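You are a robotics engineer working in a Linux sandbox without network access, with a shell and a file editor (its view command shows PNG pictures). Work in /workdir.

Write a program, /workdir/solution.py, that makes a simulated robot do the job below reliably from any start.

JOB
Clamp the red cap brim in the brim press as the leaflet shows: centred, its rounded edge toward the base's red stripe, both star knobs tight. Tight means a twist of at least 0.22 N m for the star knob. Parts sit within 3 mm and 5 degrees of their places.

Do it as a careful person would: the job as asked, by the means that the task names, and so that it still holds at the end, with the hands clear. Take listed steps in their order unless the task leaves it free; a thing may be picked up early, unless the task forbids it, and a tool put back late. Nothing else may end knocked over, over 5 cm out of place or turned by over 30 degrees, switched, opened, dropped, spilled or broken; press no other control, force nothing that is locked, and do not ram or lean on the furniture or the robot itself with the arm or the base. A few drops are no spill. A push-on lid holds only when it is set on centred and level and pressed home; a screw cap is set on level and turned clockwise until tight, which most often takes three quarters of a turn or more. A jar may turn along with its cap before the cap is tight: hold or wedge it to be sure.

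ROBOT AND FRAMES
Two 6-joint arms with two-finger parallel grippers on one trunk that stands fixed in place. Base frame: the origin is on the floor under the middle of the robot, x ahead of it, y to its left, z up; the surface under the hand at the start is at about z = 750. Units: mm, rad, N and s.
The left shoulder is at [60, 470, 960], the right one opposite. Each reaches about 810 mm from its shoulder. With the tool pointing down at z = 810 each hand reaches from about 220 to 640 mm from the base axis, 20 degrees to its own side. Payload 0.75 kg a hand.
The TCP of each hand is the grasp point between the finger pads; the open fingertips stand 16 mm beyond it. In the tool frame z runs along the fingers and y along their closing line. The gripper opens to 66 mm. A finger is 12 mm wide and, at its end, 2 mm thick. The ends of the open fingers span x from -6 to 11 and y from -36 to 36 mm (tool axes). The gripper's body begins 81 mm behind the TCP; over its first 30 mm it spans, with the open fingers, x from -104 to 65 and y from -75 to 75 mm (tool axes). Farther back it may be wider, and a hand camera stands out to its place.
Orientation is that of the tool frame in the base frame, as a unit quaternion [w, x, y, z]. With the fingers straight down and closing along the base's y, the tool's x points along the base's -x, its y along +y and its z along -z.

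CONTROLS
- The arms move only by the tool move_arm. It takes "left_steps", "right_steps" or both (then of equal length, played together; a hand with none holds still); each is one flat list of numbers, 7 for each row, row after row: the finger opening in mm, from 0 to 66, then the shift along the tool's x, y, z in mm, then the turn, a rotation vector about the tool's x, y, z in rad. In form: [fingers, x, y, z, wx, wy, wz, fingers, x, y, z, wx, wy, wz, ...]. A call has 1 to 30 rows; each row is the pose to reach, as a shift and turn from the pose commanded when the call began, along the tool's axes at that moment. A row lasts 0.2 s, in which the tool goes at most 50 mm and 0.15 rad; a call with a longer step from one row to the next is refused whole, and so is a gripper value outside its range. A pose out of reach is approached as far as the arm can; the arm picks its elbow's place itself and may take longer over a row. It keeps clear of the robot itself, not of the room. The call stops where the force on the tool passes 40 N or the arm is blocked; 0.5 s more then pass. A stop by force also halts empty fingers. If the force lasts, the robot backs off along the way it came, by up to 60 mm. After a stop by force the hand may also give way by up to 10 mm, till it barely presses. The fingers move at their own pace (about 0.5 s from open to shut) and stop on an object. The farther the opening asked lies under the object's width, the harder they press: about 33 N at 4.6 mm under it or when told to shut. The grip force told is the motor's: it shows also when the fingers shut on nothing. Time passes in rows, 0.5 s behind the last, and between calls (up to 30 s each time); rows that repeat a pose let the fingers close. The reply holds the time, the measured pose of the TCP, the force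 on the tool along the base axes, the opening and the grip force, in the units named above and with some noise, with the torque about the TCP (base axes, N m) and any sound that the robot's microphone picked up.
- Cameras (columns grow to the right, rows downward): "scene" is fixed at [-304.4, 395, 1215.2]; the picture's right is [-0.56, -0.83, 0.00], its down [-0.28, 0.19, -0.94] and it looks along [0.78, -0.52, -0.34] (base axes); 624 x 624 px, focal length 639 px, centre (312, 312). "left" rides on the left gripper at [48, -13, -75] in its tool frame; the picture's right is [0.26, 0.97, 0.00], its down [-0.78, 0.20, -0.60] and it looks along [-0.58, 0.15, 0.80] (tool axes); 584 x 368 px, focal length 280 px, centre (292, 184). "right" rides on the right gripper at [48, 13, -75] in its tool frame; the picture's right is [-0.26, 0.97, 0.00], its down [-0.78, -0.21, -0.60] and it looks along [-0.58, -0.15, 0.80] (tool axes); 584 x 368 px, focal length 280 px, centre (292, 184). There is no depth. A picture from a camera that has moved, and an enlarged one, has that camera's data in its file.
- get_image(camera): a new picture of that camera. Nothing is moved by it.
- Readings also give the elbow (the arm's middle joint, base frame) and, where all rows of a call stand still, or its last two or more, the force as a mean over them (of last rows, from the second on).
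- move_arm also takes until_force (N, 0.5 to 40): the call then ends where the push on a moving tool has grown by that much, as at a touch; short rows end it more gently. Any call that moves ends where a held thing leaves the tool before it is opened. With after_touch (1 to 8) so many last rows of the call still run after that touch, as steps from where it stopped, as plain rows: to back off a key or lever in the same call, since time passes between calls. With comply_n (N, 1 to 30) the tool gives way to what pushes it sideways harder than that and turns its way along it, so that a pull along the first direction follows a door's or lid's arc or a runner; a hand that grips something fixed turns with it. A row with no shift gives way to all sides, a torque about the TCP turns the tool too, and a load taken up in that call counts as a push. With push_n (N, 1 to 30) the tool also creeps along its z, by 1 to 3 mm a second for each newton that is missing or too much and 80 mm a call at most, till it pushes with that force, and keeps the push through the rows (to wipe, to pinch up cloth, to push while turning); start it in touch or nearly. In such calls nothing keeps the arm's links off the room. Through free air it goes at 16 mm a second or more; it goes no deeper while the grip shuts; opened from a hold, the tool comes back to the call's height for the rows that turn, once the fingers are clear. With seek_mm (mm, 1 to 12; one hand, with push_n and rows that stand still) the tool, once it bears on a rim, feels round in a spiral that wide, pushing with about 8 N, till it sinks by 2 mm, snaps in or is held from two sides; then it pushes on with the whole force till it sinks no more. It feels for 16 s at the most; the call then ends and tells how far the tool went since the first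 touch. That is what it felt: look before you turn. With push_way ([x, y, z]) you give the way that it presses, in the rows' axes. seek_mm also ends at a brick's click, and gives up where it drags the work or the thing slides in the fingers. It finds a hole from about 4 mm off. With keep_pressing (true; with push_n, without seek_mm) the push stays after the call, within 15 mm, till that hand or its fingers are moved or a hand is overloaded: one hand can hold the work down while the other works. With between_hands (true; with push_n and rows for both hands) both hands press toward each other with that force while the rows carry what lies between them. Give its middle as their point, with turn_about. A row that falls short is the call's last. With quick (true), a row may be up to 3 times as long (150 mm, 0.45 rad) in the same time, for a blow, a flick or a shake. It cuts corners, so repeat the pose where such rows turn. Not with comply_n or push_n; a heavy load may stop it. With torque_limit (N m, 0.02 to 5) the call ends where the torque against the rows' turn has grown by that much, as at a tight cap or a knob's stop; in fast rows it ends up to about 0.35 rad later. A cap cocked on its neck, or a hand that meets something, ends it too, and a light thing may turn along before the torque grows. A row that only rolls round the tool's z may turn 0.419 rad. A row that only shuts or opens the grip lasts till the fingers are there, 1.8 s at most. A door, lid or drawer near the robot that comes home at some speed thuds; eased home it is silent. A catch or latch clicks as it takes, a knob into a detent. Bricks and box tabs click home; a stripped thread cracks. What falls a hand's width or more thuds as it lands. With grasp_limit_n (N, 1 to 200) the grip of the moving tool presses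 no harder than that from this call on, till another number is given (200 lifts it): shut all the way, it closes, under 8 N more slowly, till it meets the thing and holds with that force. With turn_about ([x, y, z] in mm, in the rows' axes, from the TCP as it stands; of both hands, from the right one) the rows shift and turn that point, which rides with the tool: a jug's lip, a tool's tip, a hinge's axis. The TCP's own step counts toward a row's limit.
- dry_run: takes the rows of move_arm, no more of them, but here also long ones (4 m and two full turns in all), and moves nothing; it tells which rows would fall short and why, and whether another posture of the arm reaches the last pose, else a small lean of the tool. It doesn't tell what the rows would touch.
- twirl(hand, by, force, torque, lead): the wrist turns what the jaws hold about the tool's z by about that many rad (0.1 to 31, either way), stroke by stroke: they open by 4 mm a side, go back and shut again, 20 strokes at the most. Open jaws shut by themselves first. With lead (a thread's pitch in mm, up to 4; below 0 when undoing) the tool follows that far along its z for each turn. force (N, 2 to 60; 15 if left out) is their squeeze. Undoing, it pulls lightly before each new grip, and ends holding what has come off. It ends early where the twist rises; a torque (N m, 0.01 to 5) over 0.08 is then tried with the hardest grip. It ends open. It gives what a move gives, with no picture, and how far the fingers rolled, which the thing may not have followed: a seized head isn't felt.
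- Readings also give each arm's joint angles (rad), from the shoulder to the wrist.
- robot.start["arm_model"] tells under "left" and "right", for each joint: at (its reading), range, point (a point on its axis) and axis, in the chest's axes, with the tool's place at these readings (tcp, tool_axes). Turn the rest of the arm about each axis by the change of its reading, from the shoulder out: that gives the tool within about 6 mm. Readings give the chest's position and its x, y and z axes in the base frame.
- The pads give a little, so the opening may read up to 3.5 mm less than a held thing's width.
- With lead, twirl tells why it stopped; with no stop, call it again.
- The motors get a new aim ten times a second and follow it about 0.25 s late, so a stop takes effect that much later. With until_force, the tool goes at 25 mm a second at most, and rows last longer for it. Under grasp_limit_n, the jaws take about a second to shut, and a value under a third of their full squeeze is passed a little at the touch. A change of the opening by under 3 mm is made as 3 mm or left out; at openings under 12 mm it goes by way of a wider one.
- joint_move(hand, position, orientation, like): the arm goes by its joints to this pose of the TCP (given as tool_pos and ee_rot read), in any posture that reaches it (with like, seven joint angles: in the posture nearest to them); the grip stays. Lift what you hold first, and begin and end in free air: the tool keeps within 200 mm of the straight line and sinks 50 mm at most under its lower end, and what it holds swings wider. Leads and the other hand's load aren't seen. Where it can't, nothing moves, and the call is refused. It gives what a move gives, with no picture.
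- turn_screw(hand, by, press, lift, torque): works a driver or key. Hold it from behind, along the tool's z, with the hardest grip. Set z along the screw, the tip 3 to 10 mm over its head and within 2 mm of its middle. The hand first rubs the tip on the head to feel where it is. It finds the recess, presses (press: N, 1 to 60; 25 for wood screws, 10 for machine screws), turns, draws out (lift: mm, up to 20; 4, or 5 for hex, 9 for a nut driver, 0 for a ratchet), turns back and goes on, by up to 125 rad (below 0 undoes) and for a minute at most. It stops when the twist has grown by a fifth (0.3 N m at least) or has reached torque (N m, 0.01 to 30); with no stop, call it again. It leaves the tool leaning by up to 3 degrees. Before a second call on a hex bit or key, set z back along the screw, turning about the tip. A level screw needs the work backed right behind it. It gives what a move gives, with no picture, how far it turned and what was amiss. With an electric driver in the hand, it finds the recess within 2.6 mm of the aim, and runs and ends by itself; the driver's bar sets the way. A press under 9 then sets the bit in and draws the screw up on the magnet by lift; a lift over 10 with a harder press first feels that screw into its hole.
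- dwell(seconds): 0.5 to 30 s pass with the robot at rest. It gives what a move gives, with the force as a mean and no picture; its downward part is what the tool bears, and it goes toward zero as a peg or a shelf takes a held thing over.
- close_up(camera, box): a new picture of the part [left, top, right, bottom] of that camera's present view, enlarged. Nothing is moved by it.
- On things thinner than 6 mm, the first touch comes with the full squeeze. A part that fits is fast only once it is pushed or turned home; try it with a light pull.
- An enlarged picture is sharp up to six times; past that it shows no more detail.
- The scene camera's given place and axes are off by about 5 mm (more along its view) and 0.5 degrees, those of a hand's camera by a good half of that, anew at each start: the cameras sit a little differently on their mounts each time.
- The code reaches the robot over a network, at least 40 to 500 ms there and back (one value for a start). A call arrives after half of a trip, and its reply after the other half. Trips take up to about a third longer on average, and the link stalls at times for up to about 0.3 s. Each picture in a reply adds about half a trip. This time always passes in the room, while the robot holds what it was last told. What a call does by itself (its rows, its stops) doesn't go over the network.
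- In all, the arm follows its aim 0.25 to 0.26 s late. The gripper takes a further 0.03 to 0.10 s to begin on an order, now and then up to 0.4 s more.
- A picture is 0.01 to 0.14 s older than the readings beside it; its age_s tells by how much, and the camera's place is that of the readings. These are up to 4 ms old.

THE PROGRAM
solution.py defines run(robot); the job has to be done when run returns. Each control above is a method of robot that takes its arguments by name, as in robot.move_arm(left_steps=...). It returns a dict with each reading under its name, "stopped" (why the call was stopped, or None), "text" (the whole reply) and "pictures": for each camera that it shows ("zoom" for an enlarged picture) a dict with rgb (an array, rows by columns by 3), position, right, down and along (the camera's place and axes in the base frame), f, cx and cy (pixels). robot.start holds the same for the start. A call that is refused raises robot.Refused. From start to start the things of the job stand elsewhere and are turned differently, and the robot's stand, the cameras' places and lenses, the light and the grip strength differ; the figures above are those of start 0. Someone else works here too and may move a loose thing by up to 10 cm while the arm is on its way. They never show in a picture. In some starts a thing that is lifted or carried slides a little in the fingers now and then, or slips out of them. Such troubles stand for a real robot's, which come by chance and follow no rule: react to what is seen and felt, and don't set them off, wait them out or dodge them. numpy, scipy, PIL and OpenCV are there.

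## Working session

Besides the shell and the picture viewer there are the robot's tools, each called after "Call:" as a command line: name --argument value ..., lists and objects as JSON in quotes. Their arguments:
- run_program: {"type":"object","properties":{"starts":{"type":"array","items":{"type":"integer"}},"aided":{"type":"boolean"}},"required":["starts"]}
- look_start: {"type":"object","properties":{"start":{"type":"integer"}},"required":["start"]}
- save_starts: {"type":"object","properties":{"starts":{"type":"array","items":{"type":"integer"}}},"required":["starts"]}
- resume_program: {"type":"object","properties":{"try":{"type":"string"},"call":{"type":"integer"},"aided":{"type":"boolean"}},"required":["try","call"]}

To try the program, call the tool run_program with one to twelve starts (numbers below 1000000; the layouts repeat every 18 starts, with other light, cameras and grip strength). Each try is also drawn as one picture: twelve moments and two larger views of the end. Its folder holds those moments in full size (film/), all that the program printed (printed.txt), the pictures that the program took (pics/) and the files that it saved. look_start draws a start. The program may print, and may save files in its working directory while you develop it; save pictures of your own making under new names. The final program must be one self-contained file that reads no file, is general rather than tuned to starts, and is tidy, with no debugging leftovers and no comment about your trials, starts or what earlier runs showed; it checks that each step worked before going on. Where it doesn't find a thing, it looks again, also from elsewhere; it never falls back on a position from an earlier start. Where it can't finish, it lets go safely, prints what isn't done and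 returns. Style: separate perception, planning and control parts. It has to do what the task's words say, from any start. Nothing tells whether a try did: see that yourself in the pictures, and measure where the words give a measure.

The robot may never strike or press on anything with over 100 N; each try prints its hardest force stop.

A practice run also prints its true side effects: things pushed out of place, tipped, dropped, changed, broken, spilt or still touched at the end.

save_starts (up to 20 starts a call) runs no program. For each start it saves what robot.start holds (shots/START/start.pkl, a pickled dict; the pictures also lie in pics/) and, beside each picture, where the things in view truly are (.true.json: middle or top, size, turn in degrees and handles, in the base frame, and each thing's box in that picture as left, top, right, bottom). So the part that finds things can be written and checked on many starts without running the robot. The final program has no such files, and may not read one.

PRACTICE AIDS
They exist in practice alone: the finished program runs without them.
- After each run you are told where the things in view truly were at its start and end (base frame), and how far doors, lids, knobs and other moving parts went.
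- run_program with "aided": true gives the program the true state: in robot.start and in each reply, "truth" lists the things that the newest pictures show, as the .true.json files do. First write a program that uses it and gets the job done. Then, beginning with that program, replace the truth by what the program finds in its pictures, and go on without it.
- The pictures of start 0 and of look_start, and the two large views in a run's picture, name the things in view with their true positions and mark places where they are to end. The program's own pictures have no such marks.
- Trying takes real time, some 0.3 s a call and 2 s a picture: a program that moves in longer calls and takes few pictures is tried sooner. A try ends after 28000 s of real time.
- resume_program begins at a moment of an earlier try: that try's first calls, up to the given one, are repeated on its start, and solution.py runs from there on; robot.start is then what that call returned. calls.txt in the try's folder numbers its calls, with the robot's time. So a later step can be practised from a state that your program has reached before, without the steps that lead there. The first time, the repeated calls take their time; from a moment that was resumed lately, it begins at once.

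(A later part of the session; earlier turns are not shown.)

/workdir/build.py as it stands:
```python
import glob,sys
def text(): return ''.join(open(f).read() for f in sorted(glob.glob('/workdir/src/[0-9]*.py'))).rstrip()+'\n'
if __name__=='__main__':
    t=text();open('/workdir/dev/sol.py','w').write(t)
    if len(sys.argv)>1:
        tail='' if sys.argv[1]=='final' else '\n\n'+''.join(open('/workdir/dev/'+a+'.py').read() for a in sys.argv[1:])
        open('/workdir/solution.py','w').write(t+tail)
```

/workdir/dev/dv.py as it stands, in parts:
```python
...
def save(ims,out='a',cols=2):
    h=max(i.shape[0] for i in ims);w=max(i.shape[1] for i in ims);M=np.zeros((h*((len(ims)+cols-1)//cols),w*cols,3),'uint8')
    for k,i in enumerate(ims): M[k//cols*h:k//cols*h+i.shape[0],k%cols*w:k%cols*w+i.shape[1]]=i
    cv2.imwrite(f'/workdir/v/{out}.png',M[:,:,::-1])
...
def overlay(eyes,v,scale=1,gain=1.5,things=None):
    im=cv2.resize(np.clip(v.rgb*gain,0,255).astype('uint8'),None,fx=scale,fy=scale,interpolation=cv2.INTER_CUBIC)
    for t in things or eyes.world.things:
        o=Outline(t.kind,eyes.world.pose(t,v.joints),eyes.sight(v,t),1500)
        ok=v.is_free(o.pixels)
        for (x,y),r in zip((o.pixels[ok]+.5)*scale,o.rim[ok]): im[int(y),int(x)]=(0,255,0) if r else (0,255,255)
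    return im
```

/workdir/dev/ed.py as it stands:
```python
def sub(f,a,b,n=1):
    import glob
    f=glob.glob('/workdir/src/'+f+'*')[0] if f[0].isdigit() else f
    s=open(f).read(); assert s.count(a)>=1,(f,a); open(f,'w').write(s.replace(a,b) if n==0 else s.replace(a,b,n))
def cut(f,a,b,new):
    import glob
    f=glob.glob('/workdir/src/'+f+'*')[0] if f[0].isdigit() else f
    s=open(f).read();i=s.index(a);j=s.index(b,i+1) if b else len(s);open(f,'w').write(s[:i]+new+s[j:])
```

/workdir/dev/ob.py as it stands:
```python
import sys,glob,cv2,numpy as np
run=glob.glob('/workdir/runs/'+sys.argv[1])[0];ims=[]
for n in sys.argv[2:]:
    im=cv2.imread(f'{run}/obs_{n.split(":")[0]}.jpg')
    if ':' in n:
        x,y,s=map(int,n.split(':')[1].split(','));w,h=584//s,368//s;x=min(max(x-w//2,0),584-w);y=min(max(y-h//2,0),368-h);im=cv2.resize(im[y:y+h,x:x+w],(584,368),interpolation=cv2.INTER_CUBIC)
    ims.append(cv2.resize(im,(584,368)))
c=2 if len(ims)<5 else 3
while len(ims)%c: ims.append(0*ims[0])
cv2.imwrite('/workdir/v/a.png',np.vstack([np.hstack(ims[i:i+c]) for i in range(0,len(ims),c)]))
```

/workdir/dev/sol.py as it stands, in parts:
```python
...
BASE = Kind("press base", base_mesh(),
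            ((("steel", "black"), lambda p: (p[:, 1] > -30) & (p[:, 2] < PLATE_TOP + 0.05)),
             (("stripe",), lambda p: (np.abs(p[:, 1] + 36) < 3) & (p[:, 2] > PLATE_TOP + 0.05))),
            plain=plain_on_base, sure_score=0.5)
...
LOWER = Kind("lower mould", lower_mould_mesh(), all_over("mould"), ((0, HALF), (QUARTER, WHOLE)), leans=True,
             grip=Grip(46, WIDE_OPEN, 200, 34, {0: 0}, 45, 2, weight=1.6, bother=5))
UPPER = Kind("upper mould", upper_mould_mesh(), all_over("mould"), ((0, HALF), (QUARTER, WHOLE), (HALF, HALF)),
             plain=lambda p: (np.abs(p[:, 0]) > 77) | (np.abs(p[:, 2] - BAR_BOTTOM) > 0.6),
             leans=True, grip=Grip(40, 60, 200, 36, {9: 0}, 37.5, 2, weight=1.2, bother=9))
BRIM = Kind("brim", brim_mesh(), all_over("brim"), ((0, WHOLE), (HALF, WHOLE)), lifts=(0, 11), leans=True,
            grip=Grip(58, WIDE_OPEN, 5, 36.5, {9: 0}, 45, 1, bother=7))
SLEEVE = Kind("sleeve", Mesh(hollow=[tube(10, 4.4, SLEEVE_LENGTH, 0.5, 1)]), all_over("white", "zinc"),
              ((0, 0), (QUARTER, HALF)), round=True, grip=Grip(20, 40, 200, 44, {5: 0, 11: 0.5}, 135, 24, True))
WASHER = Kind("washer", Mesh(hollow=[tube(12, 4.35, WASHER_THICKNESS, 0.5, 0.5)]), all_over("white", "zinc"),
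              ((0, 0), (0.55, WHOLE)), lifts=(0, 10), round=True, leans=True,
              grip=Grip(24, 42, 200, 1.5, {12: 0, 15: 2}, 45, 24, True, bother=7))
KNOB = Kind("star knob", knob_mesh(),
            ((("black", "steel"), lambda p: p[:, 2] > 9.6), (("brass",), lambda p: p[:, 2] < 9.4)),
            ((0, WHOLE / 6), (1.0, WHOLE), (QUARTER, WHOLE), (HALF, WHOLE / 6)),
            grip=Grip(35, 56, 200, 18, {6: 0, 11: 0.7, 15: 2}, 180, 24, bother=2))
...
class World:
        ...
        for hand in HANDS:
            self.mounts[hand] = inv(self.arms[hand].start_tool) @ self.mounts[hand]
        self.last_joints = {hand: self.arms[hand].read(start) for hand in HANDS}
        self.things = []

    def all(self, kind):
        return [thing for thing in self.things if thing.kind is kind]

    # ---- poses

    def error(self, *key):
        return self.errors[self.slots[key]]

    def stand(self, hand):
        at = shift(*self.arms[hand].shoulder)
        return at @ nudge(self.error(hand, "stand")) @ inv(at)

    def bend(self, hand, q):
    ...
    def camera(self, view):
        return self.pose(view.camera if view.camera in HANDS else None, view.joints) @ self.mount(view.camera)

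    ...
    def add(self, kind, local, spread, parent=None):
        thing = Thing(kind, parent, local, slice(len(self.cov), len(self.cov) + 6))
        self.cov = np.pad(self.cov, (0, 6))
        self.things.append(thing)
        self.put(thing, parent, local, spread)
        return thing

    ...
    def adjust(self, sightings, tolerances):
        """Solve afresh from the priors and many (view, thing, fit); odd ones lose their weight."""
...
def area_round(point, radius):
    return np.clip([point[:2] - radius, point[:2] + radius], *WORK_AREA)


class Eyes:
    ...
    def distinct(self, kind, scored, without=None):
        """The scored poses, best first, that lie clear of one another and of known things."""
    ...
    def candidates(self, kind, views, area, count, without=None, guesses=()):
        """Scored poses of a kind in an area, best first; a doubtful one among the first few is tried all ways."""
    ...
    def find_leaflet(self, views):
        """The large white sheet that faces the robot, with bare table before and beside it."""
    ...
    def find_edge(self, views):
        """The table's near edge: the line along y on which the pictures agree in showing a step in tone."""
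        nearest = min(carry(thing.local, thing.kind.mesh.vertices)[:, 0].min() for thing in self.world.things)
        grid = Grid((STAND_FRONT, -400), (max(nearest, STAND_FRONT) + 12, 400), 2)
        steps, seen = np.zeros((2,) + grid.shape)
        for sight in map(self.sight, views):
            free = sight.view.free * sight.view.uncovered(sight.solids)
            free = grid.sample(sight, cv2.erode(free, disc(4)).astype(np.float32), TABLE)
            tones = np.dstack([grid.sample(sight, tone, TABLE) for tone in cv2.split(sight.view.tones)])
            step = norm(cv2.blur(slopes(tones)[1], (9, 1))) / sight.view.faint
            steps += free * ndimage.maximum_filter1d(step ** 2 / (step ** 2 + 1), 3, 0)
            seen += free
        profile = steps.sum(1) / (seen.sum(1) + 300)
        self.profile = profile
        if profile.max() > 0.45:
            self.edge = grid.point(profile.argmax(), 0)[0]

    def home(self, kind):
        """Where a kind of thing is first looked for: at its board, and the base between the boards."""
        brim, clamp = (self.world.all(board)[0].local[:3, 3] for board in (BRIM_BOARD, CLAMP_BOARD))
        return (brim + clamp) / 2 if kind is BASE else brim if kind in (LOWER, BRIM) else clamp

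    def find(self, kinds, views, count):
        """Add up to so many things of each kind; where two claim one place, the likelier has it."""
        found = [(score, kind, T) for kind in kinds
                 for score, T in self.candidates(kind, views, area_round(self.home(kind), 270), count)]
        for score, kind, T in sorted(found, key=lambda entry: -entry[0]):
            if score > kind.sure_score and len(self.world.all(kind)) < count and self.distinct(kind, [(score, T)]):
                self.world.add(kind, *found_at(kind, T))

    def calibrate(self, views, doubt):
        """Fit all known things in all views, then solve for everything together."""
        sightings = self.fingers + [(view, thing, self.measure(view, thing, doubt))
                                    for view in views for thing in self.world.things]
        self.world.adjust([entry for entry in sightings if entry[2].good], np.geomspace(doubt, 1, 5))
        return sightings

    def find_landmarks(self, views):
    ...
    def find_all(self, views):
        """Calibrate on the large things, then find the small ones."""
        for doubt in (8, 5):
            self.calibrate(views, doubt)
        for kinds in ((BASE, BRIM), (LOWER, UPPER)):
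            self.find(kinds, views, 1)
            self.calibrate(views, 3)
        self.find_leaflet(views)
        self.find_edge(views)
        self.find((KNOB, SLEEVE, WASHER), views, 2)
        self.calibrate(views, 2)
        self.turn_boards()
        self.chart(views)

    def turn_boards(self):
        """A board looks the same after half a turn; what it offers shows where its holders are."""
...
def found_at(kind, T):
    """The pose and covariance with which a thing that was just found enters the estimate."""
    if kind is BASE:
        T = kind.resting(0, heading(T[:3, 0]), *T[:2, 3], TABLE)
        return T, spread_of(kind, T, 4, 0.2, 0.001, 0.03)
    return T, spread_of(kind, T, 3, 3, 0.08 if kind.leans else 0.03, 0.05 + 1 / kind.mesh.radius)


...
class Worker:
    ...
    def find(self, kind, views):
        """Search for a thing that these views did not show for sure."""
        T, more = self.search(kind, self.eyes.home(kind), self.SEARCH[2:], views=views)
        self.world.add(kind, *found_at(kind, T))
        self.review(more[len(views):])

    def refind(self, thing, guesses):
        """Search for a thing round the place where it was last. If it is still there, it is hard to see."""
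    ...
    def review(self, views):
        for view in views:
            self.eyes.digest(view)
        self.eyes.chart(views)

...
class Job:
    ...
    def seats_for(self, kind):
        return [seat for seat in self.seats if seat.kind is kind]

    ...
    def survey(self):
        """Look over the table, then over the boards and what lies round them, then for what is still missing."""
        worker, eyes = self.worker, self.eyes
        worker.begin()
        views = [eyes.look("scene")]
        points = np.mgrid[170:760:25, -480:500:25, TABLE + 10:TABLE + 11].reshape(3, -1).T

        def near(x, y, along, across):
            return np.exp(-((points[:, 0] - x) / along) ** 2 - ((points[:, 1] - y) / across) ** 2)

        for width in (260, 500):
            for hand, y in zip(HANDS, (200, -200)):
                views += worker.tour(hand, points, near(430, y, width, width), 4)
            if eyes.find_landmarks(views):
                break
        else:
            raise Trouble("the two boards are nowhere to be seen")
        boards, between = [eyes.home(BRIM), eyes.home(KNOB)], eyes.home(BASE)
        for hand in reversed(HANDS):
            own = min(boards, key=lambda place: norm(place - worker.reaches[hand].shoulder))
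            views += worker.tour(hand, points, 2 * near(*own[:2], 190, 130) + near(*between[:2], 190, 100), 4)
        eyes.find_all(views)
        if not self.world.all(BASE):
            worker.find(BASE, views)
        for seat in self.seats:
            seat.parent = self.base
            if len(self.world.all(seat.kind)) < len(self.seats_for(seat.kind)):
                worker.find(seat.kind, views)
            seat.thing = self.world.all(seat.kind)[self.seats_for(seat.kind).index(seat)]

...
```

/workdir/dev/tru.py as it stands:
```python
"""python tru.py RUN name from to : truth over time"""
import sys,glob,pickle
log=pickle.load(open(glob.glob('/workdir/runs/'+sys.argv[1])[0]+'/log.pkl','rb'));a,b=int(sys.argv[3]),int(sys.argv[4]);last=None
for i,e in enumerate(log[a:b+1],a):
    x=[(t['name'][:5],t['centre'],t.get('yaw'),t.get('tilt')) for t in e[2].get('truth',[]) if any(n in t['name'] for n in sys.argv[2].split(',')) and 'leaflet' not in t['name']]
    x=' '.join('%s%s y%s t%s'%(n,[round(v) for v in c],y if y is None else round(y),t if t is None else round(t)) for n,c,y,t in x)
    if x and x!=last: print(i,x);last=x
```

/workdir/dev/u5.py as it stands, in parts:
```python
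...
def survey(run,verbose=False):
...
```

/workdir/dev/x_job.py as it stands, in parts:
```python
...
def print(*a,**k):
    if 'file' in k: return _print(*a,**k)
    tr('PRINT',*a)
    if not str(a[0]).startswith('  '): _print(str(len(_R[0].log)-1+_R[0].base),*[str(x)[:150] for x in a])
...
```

View /workdir/v/a.png

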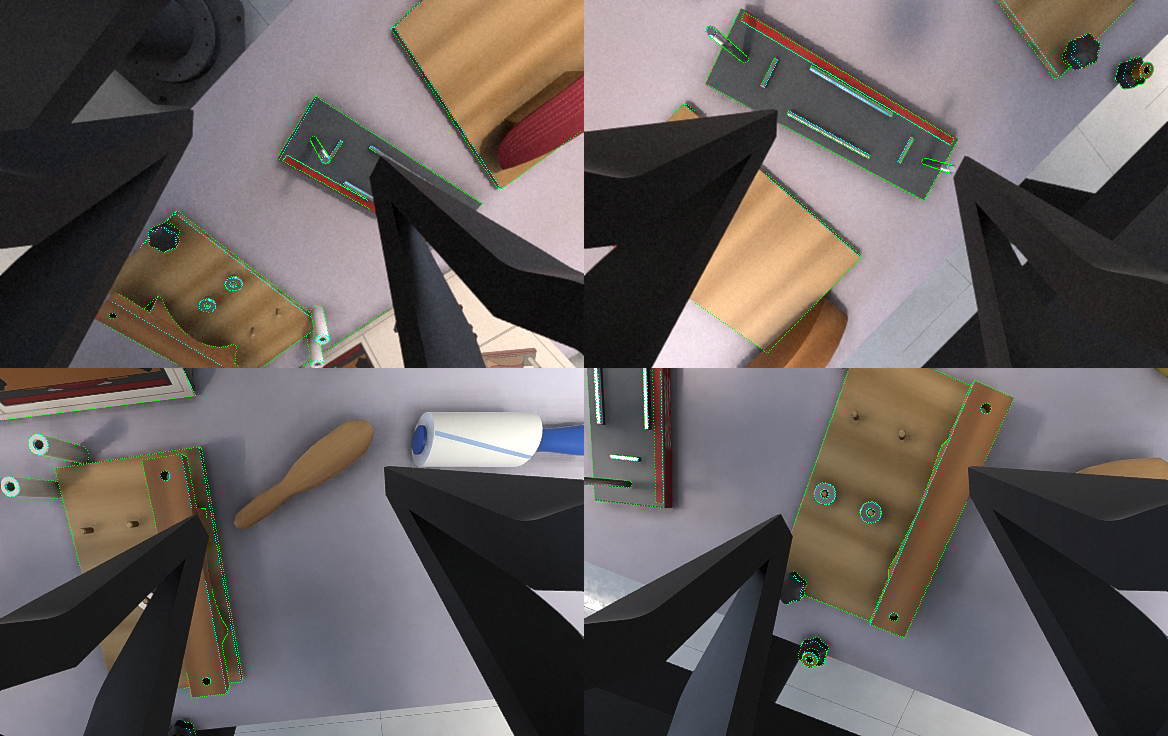

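```bash
cd /workdir/dev; export OMP_NUM_THREADS=1; R=$(ls ../runs | grep "^02[1345]_start"); (python u5.py $(echo "$R" | awk 'NR%2') > o1.txt 2>&1 & python u5.py $(echo "$R" | awk 'NR%2==0') > o2.txt 2>&1; wait); cat o1.txt o2.txt | sort -n | cut -c1-200
```

```text
55 pre 81/40 bri 93 low 86/33 upp 94/35 sta 89/80/31 sle 93/82/34 was 95/92/50 31s 13 []
56 pre 72/17 bri 88 low 94/13 upp 92/37 sta 87/83/28 sle 97/93/30 was 98/92/56 30s 13 []
57 pre 73/15 bri 93 low 94/38 upp 82/30 sta 77/77/23 sle 94/93/28 was 96/84/41 35s 13 []
58 pre 79/7 bri 95 low 93/30 upp 86/39 sta 83/67/20 sle 87/80/29 was 99/95/46 34s 13 []
59 pre 73/12 bri 94 low 85/24 upp 87/51 sta 85/81/26 sle 92/88/35 was 94/91/57 33s 13 []
60 pre 51/22 bri 93 low 80/18 upp 82/31 sta 76/75/24 sle 94/83/38 was 94/87/48 44s 13 []
61 pre 56/43 bri 94 low 91/10 upp 49/26 sta 65/64/20 sle 69/68/24 was 73/65/41 40s 9 []
62 pre 66/17 bri 90 low 96/28 upp 92/32 sta 77/71/29 sle 82/72/43 was 95/89/52 33s 13 []
63 pre 73/37 bri 88 low 89/20 upp 91/30 sta 85/83/30 sle 95/88/32 was 92/89/41 31s 13 []
64 pre 86/37 bri 95 low 87/24 upp 90/32 sta 86/78/20 sle 94/80/38 was 98/96/49 31s 13 []
65 pre 79/13 bri 90 low 84/15 upp 80/33 sta 77/56/24 sle 82/78/27 was 95/86/42 33s 12 []
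66 pre 77/28 bri 94 low 91/32 upp 83/40 sta 88/82/24 sle 92/89/36 was 96/94/44 33s 13 []
67 pre 59/23 bri 94 low 89/20 upp 79/46 sta 81/70/27 sle 86/77/23 was 96/82/39 39s 13 []
68 pre 67/10 bri 96 low 94/10 upp 80/28 sta 87/80/21 sle 94/90/34 was 96/86/52 34s 13 []
69 pre 73/16 bri 81 low 92/18 upp 83/22 sta 84/83/26 sle 91/85/42 was 94/84/48 39s 13 []
70 pre 78/8 bri 95 low 90/10 upp 90/44 sta 77/70/22 sle 91/90/21 was 99/93/69 40s 13 []
71 pre 79/29 bri 95 low 82/12 upp 84/29 sta 78/76/16 sle 93/91/26 was 95/89/48 33s 13 []
72 pre 75/13 bri 94 low 94/9 upp 85/36 sta 91/82/22 sle 90/84/22 was 80/77/59 34s 13 []
76 pre 83/9 bri 95 low 90/25 upp 94/38 sta 87/72/17 sle 89/85/33 was 96/95/50 35s 13 []
77 pre 80/10 bri 92 low 92/30 upp 90/50 sta 86/81/20 sle 94/92/33 was 97/95/53 32s 13 []
78 pre 50/21 bri 92 low 82/22 upp 84/36 sta 82/71/18 sle 94/82/29 was 91/88/82 37s 13 []
79 pre 61/6 bri 96 low 93/11 upp 56/22 sta 84/76/23 sle 72/58/20 was 68/60/38 39s 10 []
80 pre 68/25 bri 94 low 93/25 upp 76/36 sta 78/75/27 sle 80/75/45 was 94/92/33 34s 13 []
81 pre 70/50 bri 95 low 87/18 upp 85/35 sta 80/78/19 sle 88/80/27 was 89/86/45 33s 13 []
82 pre 66/32 bri 95 low 94/29 upp 79/37 sta 80/78/22 sle 83/83/27 was 96/91/45 35s 13 []
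```

```bash
cd /workdir/dev; export OMP_NUM_THREADS=1; grep "cand" ../runs/025_start79/trace.txt | head -14 | cut -c1-130; cat > t6.py <<'EOF'
from u5 import *
W,E,V=survey('025_start79');save([overlay(E,v) for v in (V[5],V[7],V[9],V[11])]);print([v.camera[0] for v in V])
EOF
python t6.py | tail -1
```

```text
[40 90s] cand press base 61@[552, 69, 799] 37@[527, 16, 798]
[40 90s] cand brim 96@[536, 328, 788]
[40 90s] cand lower mould 92@[378, 307, 784]
[40 90s] cand upper mould 72@[458, -242, 778] 31@[482, -246, 780]
[40 90s] cand star knob 79@[266, -115, 764] 77@[320, -181, 772] 20@[686, -403, 769]
[40 90s] cand sleeve 91@[559, -189, 785] 87@[474, -158, 786] 28@[438, -181, 788]
[40 90s] cand washer 95@[436, -180, 770] 91@[436, -125, 771] 42@[561, -188, 763]
[59 161s] cand press base 78@[479, 67, 797]
[75 200s] cand press base 71@[354, 87, 797] 41@[349, 168, 797]
[94 241s] cand press base 79@[367, 55, 797] 56@[376, 9, 798]
[111 279s] cand press base 85@[347, 58, 797] 16@[250, 119, 798]
['s', 'l', 'l', 'l', 'l', 'r', 'r', 'r', 'r', 'r', 'r', 'r', 'r', 'l', 'l', 'l', 'l']
```

View /workdir/v/a.png

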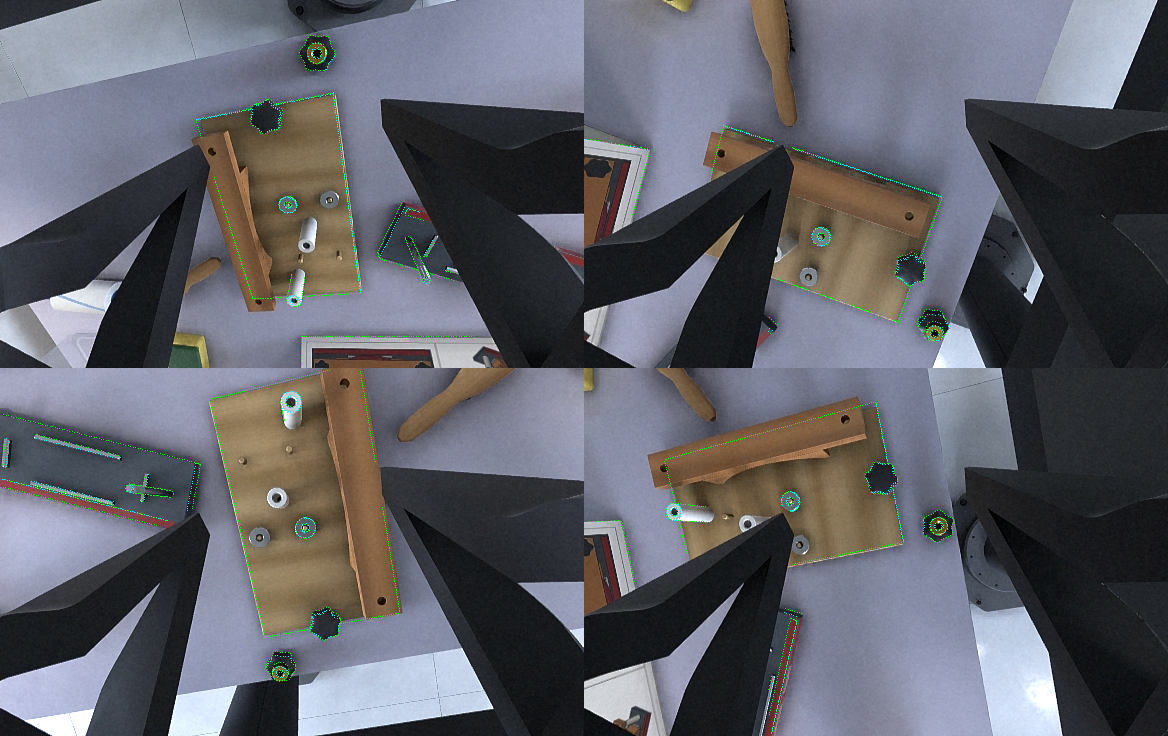

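```bash
cd /workdir; cat > /tmp/e.py <<'EOF'
import sys;sys.path.insert(0,'/workdir/dev')
from ed import *
cut('40','    def find(self, kinds, views, count):','    def calibrate(','''    def find(self, kinds, views, doubt):
        """Add what is missing of these kinds, and calibrate; where two claim one place, the likelier has it."""
        world = self.world
        kinds = [kind for kind in kinds if world.missing(kind)]
        found = [(score, kind, T) for kind in kinds
                 for score, T in self.candidates(kind, views, area_round(self.home(kind), 270), world.missing(kind))]
        for score, kind, T in sorted(found, key=lambda entry: -entry[0]):
            if score > kind.sure_score and world.missing(kind) and self.distinct(kind, [(score, T)]):
                world.add(kind, *found_at(kind, T))
        if kinds:
            self.calibrate(views, doubt)

''')
cut('40','        for kinds in ((BASE, BRIM), (LOWER, UPPER)):','        self.turn_boards()','''        self.find((BASE, BRIM), views, 3)
        self.find((LOWER, UPPER), views, 3)
        self.find_leaflet(views)
        self.find_edge(views)
        self.find((KNOB, SLEEVE, WASHER), views, 2)
        self.find((BASE, BRIM, LOWER, UPPER), views, 3)
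        self.find((KNOB, SLEEVE, WASHER), views, 2)
''')
sub('40','''        self.world.adjust([entry for entry in sightings if entry[2].good], np.geomspace(doubt, 1, 5))
        return sightings
''','''        self.world.adjust([entry for entry in sightings if entry[2].good], np.geomspace(doubt, 1, 5))
''')
sub('40','''        self.profile = profile
''','')
sub('35','''    # ---- poses
''','''    def missing(self, kind):
        """How many are still to be found: there are two of each small thing, and one of the others."""
        return 1 + kind.small - len(self.all(kind))

    # ---- poses
''')
sub('70','''        if not self.world.all(BASE):
            worker.find(BASE, views)
        for seat in self.seats:
            seat.parent = self.base
            if len(self.world.all(seat.kind)) < len(self.seats_for(seat.kind)):
                worker.find(seat.kind, views)
''','''        for kind in (BASE, LOWER, BRIM, UPPER, SLEEVE, WASHER, KNOB):
            while self.world.missing(kind):
                views = worker.find(kind, views)
        for seat in self.seats:
            seat.parent = self.base
''')
sub('65','''        """Search for a thing that these views did not show for sure."""''','''        """Search for a thing that these views did not show for sure. Gives them with the new ones."""''')
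sub('65','''        self.review(more[len(views):])
''','''        self.review(more[len(views):])
        return more
''')
EOF
python /tmp/e.py; python build.py; cd dev; export OMP_NUM_THREADS=1; (python u5.py 025_start79 023_start65 > o1.txt 2>&1 & python u5.py 023_start61 010_start29 > o2.txt 2>&1; wait); cat o1.txt o2.txt | cut -c1-200
```

```text
79 pre 61/6 bri 96 low 93/11 upp 56/22 sta 84/76/23 sle 72/58/20 was 68/60/38 upp 89/36 sle 89/21 was 91/39 50s 13 []
65 pre 79/13 bri 90 low 84/15 upp 80/33 sta 77/56/24 sle 82/78/27 was 95/86/42 sta 72/22 40s 13 []
61 pre 56/43 bri 94 low 91/10 upp 49/26 sta 65/64/20 sle 69/68/24 was 73/65/41 upp 82/25 sta 81/76/24 was 89/29 53s 13 []
29 pre 70/28 bri 43/35 low 52/44 upp 76/34 sta 79/78/23 sle 80/66/57 was 89/85/35 bri 44/28 low 82/45 34s 12 []
```

```bash
cd /workdir; awk -F'[][ ]' '$2>=107 && $2<=150' runs/025_start77/trace.txt | cut -c1-140 | sed 's/leaf[0-9]* //' | head -48; python dev/tru.py 025_start77 "lower,press base" 107 190 | cut -c1-100 | head -30
```

```text
[107 270s] see left 102 B99 B100 brim96 star90
[107 270s] see left 104 B91 star100 wash89
[107 270s] see left 107 B100 B100 lowe75 brim100 slee100 star94 wash90
[107 270s] cand press base 78@[351, -22, 798] 16@[389, 39, 798]
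[107 270s] see left 102 pres76 B95 B100 brim96 star90
[107 270s] see left 104 pres61 B92 star100 wash86
[107 270s] see left 107 pres66 B96 B97 lowe79 brim100 slee100 star96 wash90
[107 270s] FILL lower mould
[107 270s] PRINT    miss lower mould [ 187.  -259.2   -6.9] [ 0.1  0.2 13.1]
[107 270s] TAKE left lower mould 
[108 284s]   at left [335.8 295.5 881.4] miss [ 1.2  0.1 -0. ] tilt 0 F [5.3, -3.4, -2.0] op 65.9
[109 284s] see left 109 B26 lowe87 brim100
[110 286s]   at left [333.3 293.1 831.8] miss [-1.3 -1.9 -0.1] tilt 0 F [2.0, -0.5, 2.5] op 65.9
[111 286s] see left 111 B44 lowe71 lowe89 brim98
[112 288s]   at left [335.8 293.6 792. ] miss [ 0.8 -1.2  0.7] tilt 0 F [0.3, -1.6, 2.9] op 65.9
[114 292s]   at left [336.  294.5 839.7] miss [ 0.5  0.4 -1.3] tilt 0 F [-1.3, -0.4, -7.4] op 45.4
[115 292s] see left 115 B87 lowe94 brim15
[115 292s] SET_DOWN lower mould lower mould
[116 296s]   at left [350.7 -25.4 829.2] miss [-2.6 -0.4  2. ] tilt 1 F [1.3, -0.3, -0.3] op 45.4
[117 296s] see left 117 pres89 B97 lowe99 star100
[118 299s]   at left [356.6 -26.6 802.7] miss [ 1.7 -1.6  4.6] tilt 0 F [-3.7, 4.8, 4.1] op 45.4
[119 301s]   at left [356.1 -25.3 825.1] miss [-0.5  1.3 -3.5] tilt 0 F [0.0, -2.1, -6.2] op 45.4
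[120 301s] see left 120 pres89 B95 lowe95 star96
[121 304s]   at left [357.9 -28.  801.6] miss [ 0.3 -1.   3.4] tilt 2 F [0.0, 0.2, 4.6] op 45.4
[122 304s] see left 122 pres61 B97 lowe98 star89
[123 307s]   at left [358.5 -27.6 827.2] miss [ 0.5  0.3 -1.3] tilt 2 F [1.7, -2.9, -6.0] op 45.4
[124 307s] see left 124 pres84 B97 lowe97 star96
[125 310s]   at left [357.5 -25.6 801.7] miss [ 0.9 -0.6  3.7] tilt 3 F [-6.1, 7.4, 3.9] op 45.4
[126 312s]   at left [357.4 -25.9 826. ] miss [-0.  -0.3 -2.5] tilt 4 F [0.2, -1.4, -6.5] op 45.4
[127 312s] see left 127 pres90 B96 lowe99 star97
[128 315s]   at left [352.8 -25.4 801.6] miss [-0.9 -0.2  3.7] tilt 4 F [-0.2, 0.6, 2.6] op 45.4
[129 316s]   at left [351.2 -25.9 827.5] miss [-1.7 -0.5 -0.9] tilt 5 F [1.4, -0.9, -6.4] op 45.4
[130 316s] see left 130 pres69 B97 lowe99 star100
[131 320s]   at left [357.  -26.  801.4] miss [-0.2  0.1  3.5] tilt 4 F [-1.0, 1.2, 3.2] op 45.4
[132 320s] see left 132 pres69 B96 lowe97 star100
[133 322s]   at left [356.6 -24.3 826.5] miss [-0.1  1.  -1.8] tilt 4 F [0.2, -1.9, -6.4] op 45.4
[134 322s] see left 134 pres88 B98 lowe95 star96
[135 325s]   at left [353.6 -24.  800.9] miss [ 0.7 -1.2  3.1] tilt 5 F [-0.1, -0.4, 3.0] op 45.4
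[136 325s] see left 136 pres68 B96 lowe96
[136 325s] LET_GO lower mould lower mould
[138 329s]   at left [352.8 -23.2 845.5] miss [ 0.1 -0.1  1.6] tilt 5 F [-2.1, 1.3, -3.0] op 62.6
[139 329s] see left 139 pres77 B97 B97 lowe95 star95 star96
[139 329s] PRINT    miss lower mould [ 2.7  0.1 -0.1] [-0.2 -2.2  0.1]
[140 332s]   at left [308.3 -70.4 921.4] miss [-1.5 -0.8  0.9] tilt 17 F [6.9, -16.5, 0.7] op 65.9
[142 335s]   at left [381.   -9.6 920.8] miss [1.  0.1 0.8] tilt 14 F [9.7, -12.9, 1.0] op 65.9
[143 335s] see left 141 pres64 B69 B81 uppe93 lowe97 brim100 slee100 wash86 wash88
[143 335s] see left 143 pres78 B97 lowe77 lowe86 brim98
[143 335s] PRINT    miss lower mould [ 4.2  0.2 -0.2] [0.1 0.5 0.1]
107 press[353, -20, 796] y148 t0 lower[337, 296, 783] y-19 t0
114 press[353, -20, 796] y148 t0 lower[337, 297, 831] y-19 t0
116 press[353, -20, 796] y148 t0 lower[353, -22, 819] y-32 t1
118 press[353, -20, 796] y148 t0 lower[358, -24, 793] y-32 t1
119 press[353, -20, 796] y148 t0 lower[358, -22, 815] y-32 t1
120 press[353, -20, 796] y148 t0 lower[358, -22, 816] y-32 t1
121 press[353, -20, 796] y148 t0 lower[360, -25, 792] y-32 t1
123 press[353, -20, 796] y148 t0 lower[360, -25, 818] y-32 t2
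125 press[353, -20, 796] y148 t0 lower[359, -22, 793] y-32 t1
126 press[353, -20, 796] y148 t0 lower[359, -23, 817] y-32 t1
128 press[353, -20, 796] y148 t0 lower[354, -22, 793] y-32 t0
129 press[353, -20, 796] y148 t0 lower[353, -23, 818] y-33 t0
130 press[353, -20, 796] y148 t0 lower[352, -23, 818] y-33 t0
131 press[353, -20, 796] y148 t0 lower[358, -22, 793] y-32 t1
133 press[353, -20, 796] y148 t0 lower[358, -21, 817] y-32 t1
134 press[353, -20, 796] y148 t0 lower[358, -21, 818] y-32 t1
135 press[353, -20, 796] y148 t0 lower[355, -20, 792] y-32 t1
137 press[353, -20, 796] y148 t0 lower[353, -20, 789] y-32 t0
153 press[353, -20, 796] y148 t0 lower[353, -19, 789] y-32 t1
154 press[353, -20, 796] y148 t0 lower[353, -19, 838] y-32 t0
156 press[353, -20, 796] y148 t0 lower[356, -23, 822] y-32 t0
157 press[353, -20, 796] y148 t0 lower[356, -23, 821] y-32 t0
158 press[353, -20, 796] y148 t0 lower[357, -23, 793] y-32 t1
159 press[353, -20, 796] y148 t0 lower[357, -24, 817] y-32 t1
161 press[353, -20, 796] y148 t0 lower[357, -22, 792] y-32 t2
181 press[353, -20, 796] y148 t0 lower[357, -24, 839] y-33 t2
183 press[353, -20, 796] y148 t0 lower[356, -19, 820] y148 t1
185 press[353, -20, 796] y148 t0 lower[354, -19, 791] y148 t1
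187 press[353, -20, 796] y148 t0 lower[353, -19, 789] y148 t0
```

```bash
cd /workdir; python dev/ob.py 025_start77 117 139 141 143
```

```text
(no output)
```

View /workdir/v/a.png

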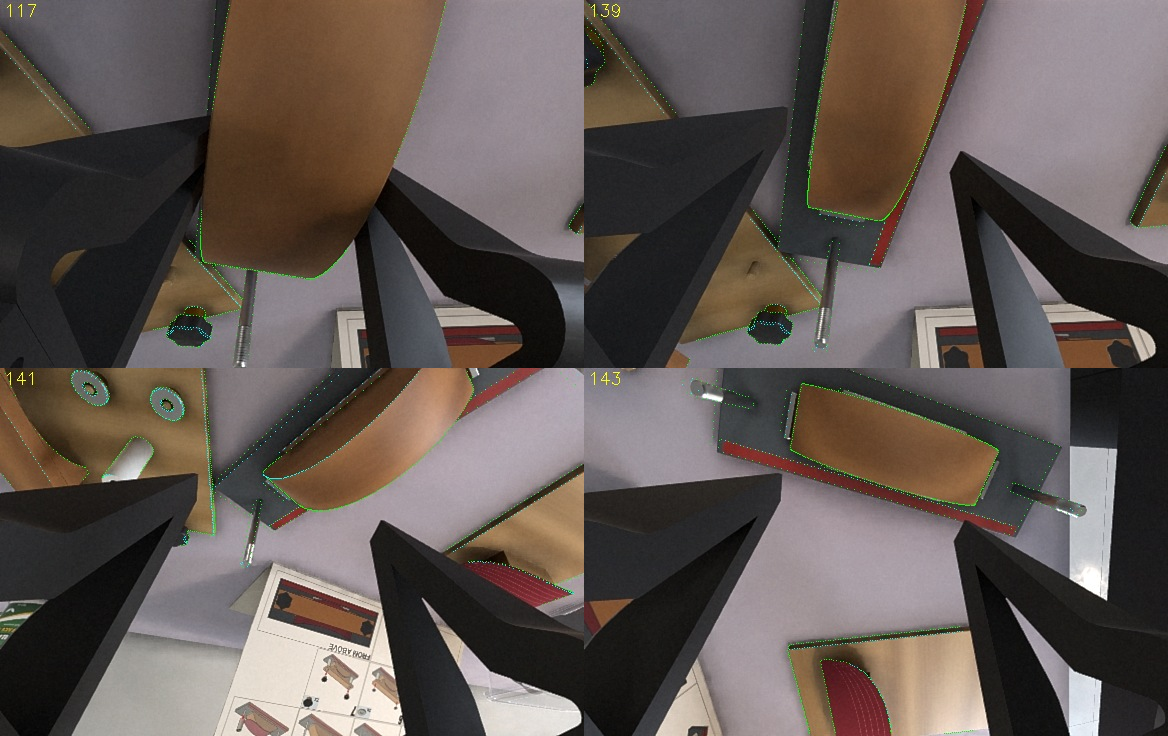

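```bash
cd /workdir && ls && wc -l src/*
```

```text
build.py
dev
mont.py
pics
runs
shots
solution.py
src
src_bak_ctx4
src_bak_ctx6
start0
v
    43 src/00_head.py
   187 src/10_geometry.py
   131 src/20_shapes.py
   121 src/25_kinds.py
    49 src/28_colour.py
   369 src/30_vision.py
   200 src/35_world.py
   354 src/40_eyes.py
   382 src/50_planning.py
   134 src/60_control.py
   434 src/65_skills.py
   242 src/70_job.py
  2646 total
```

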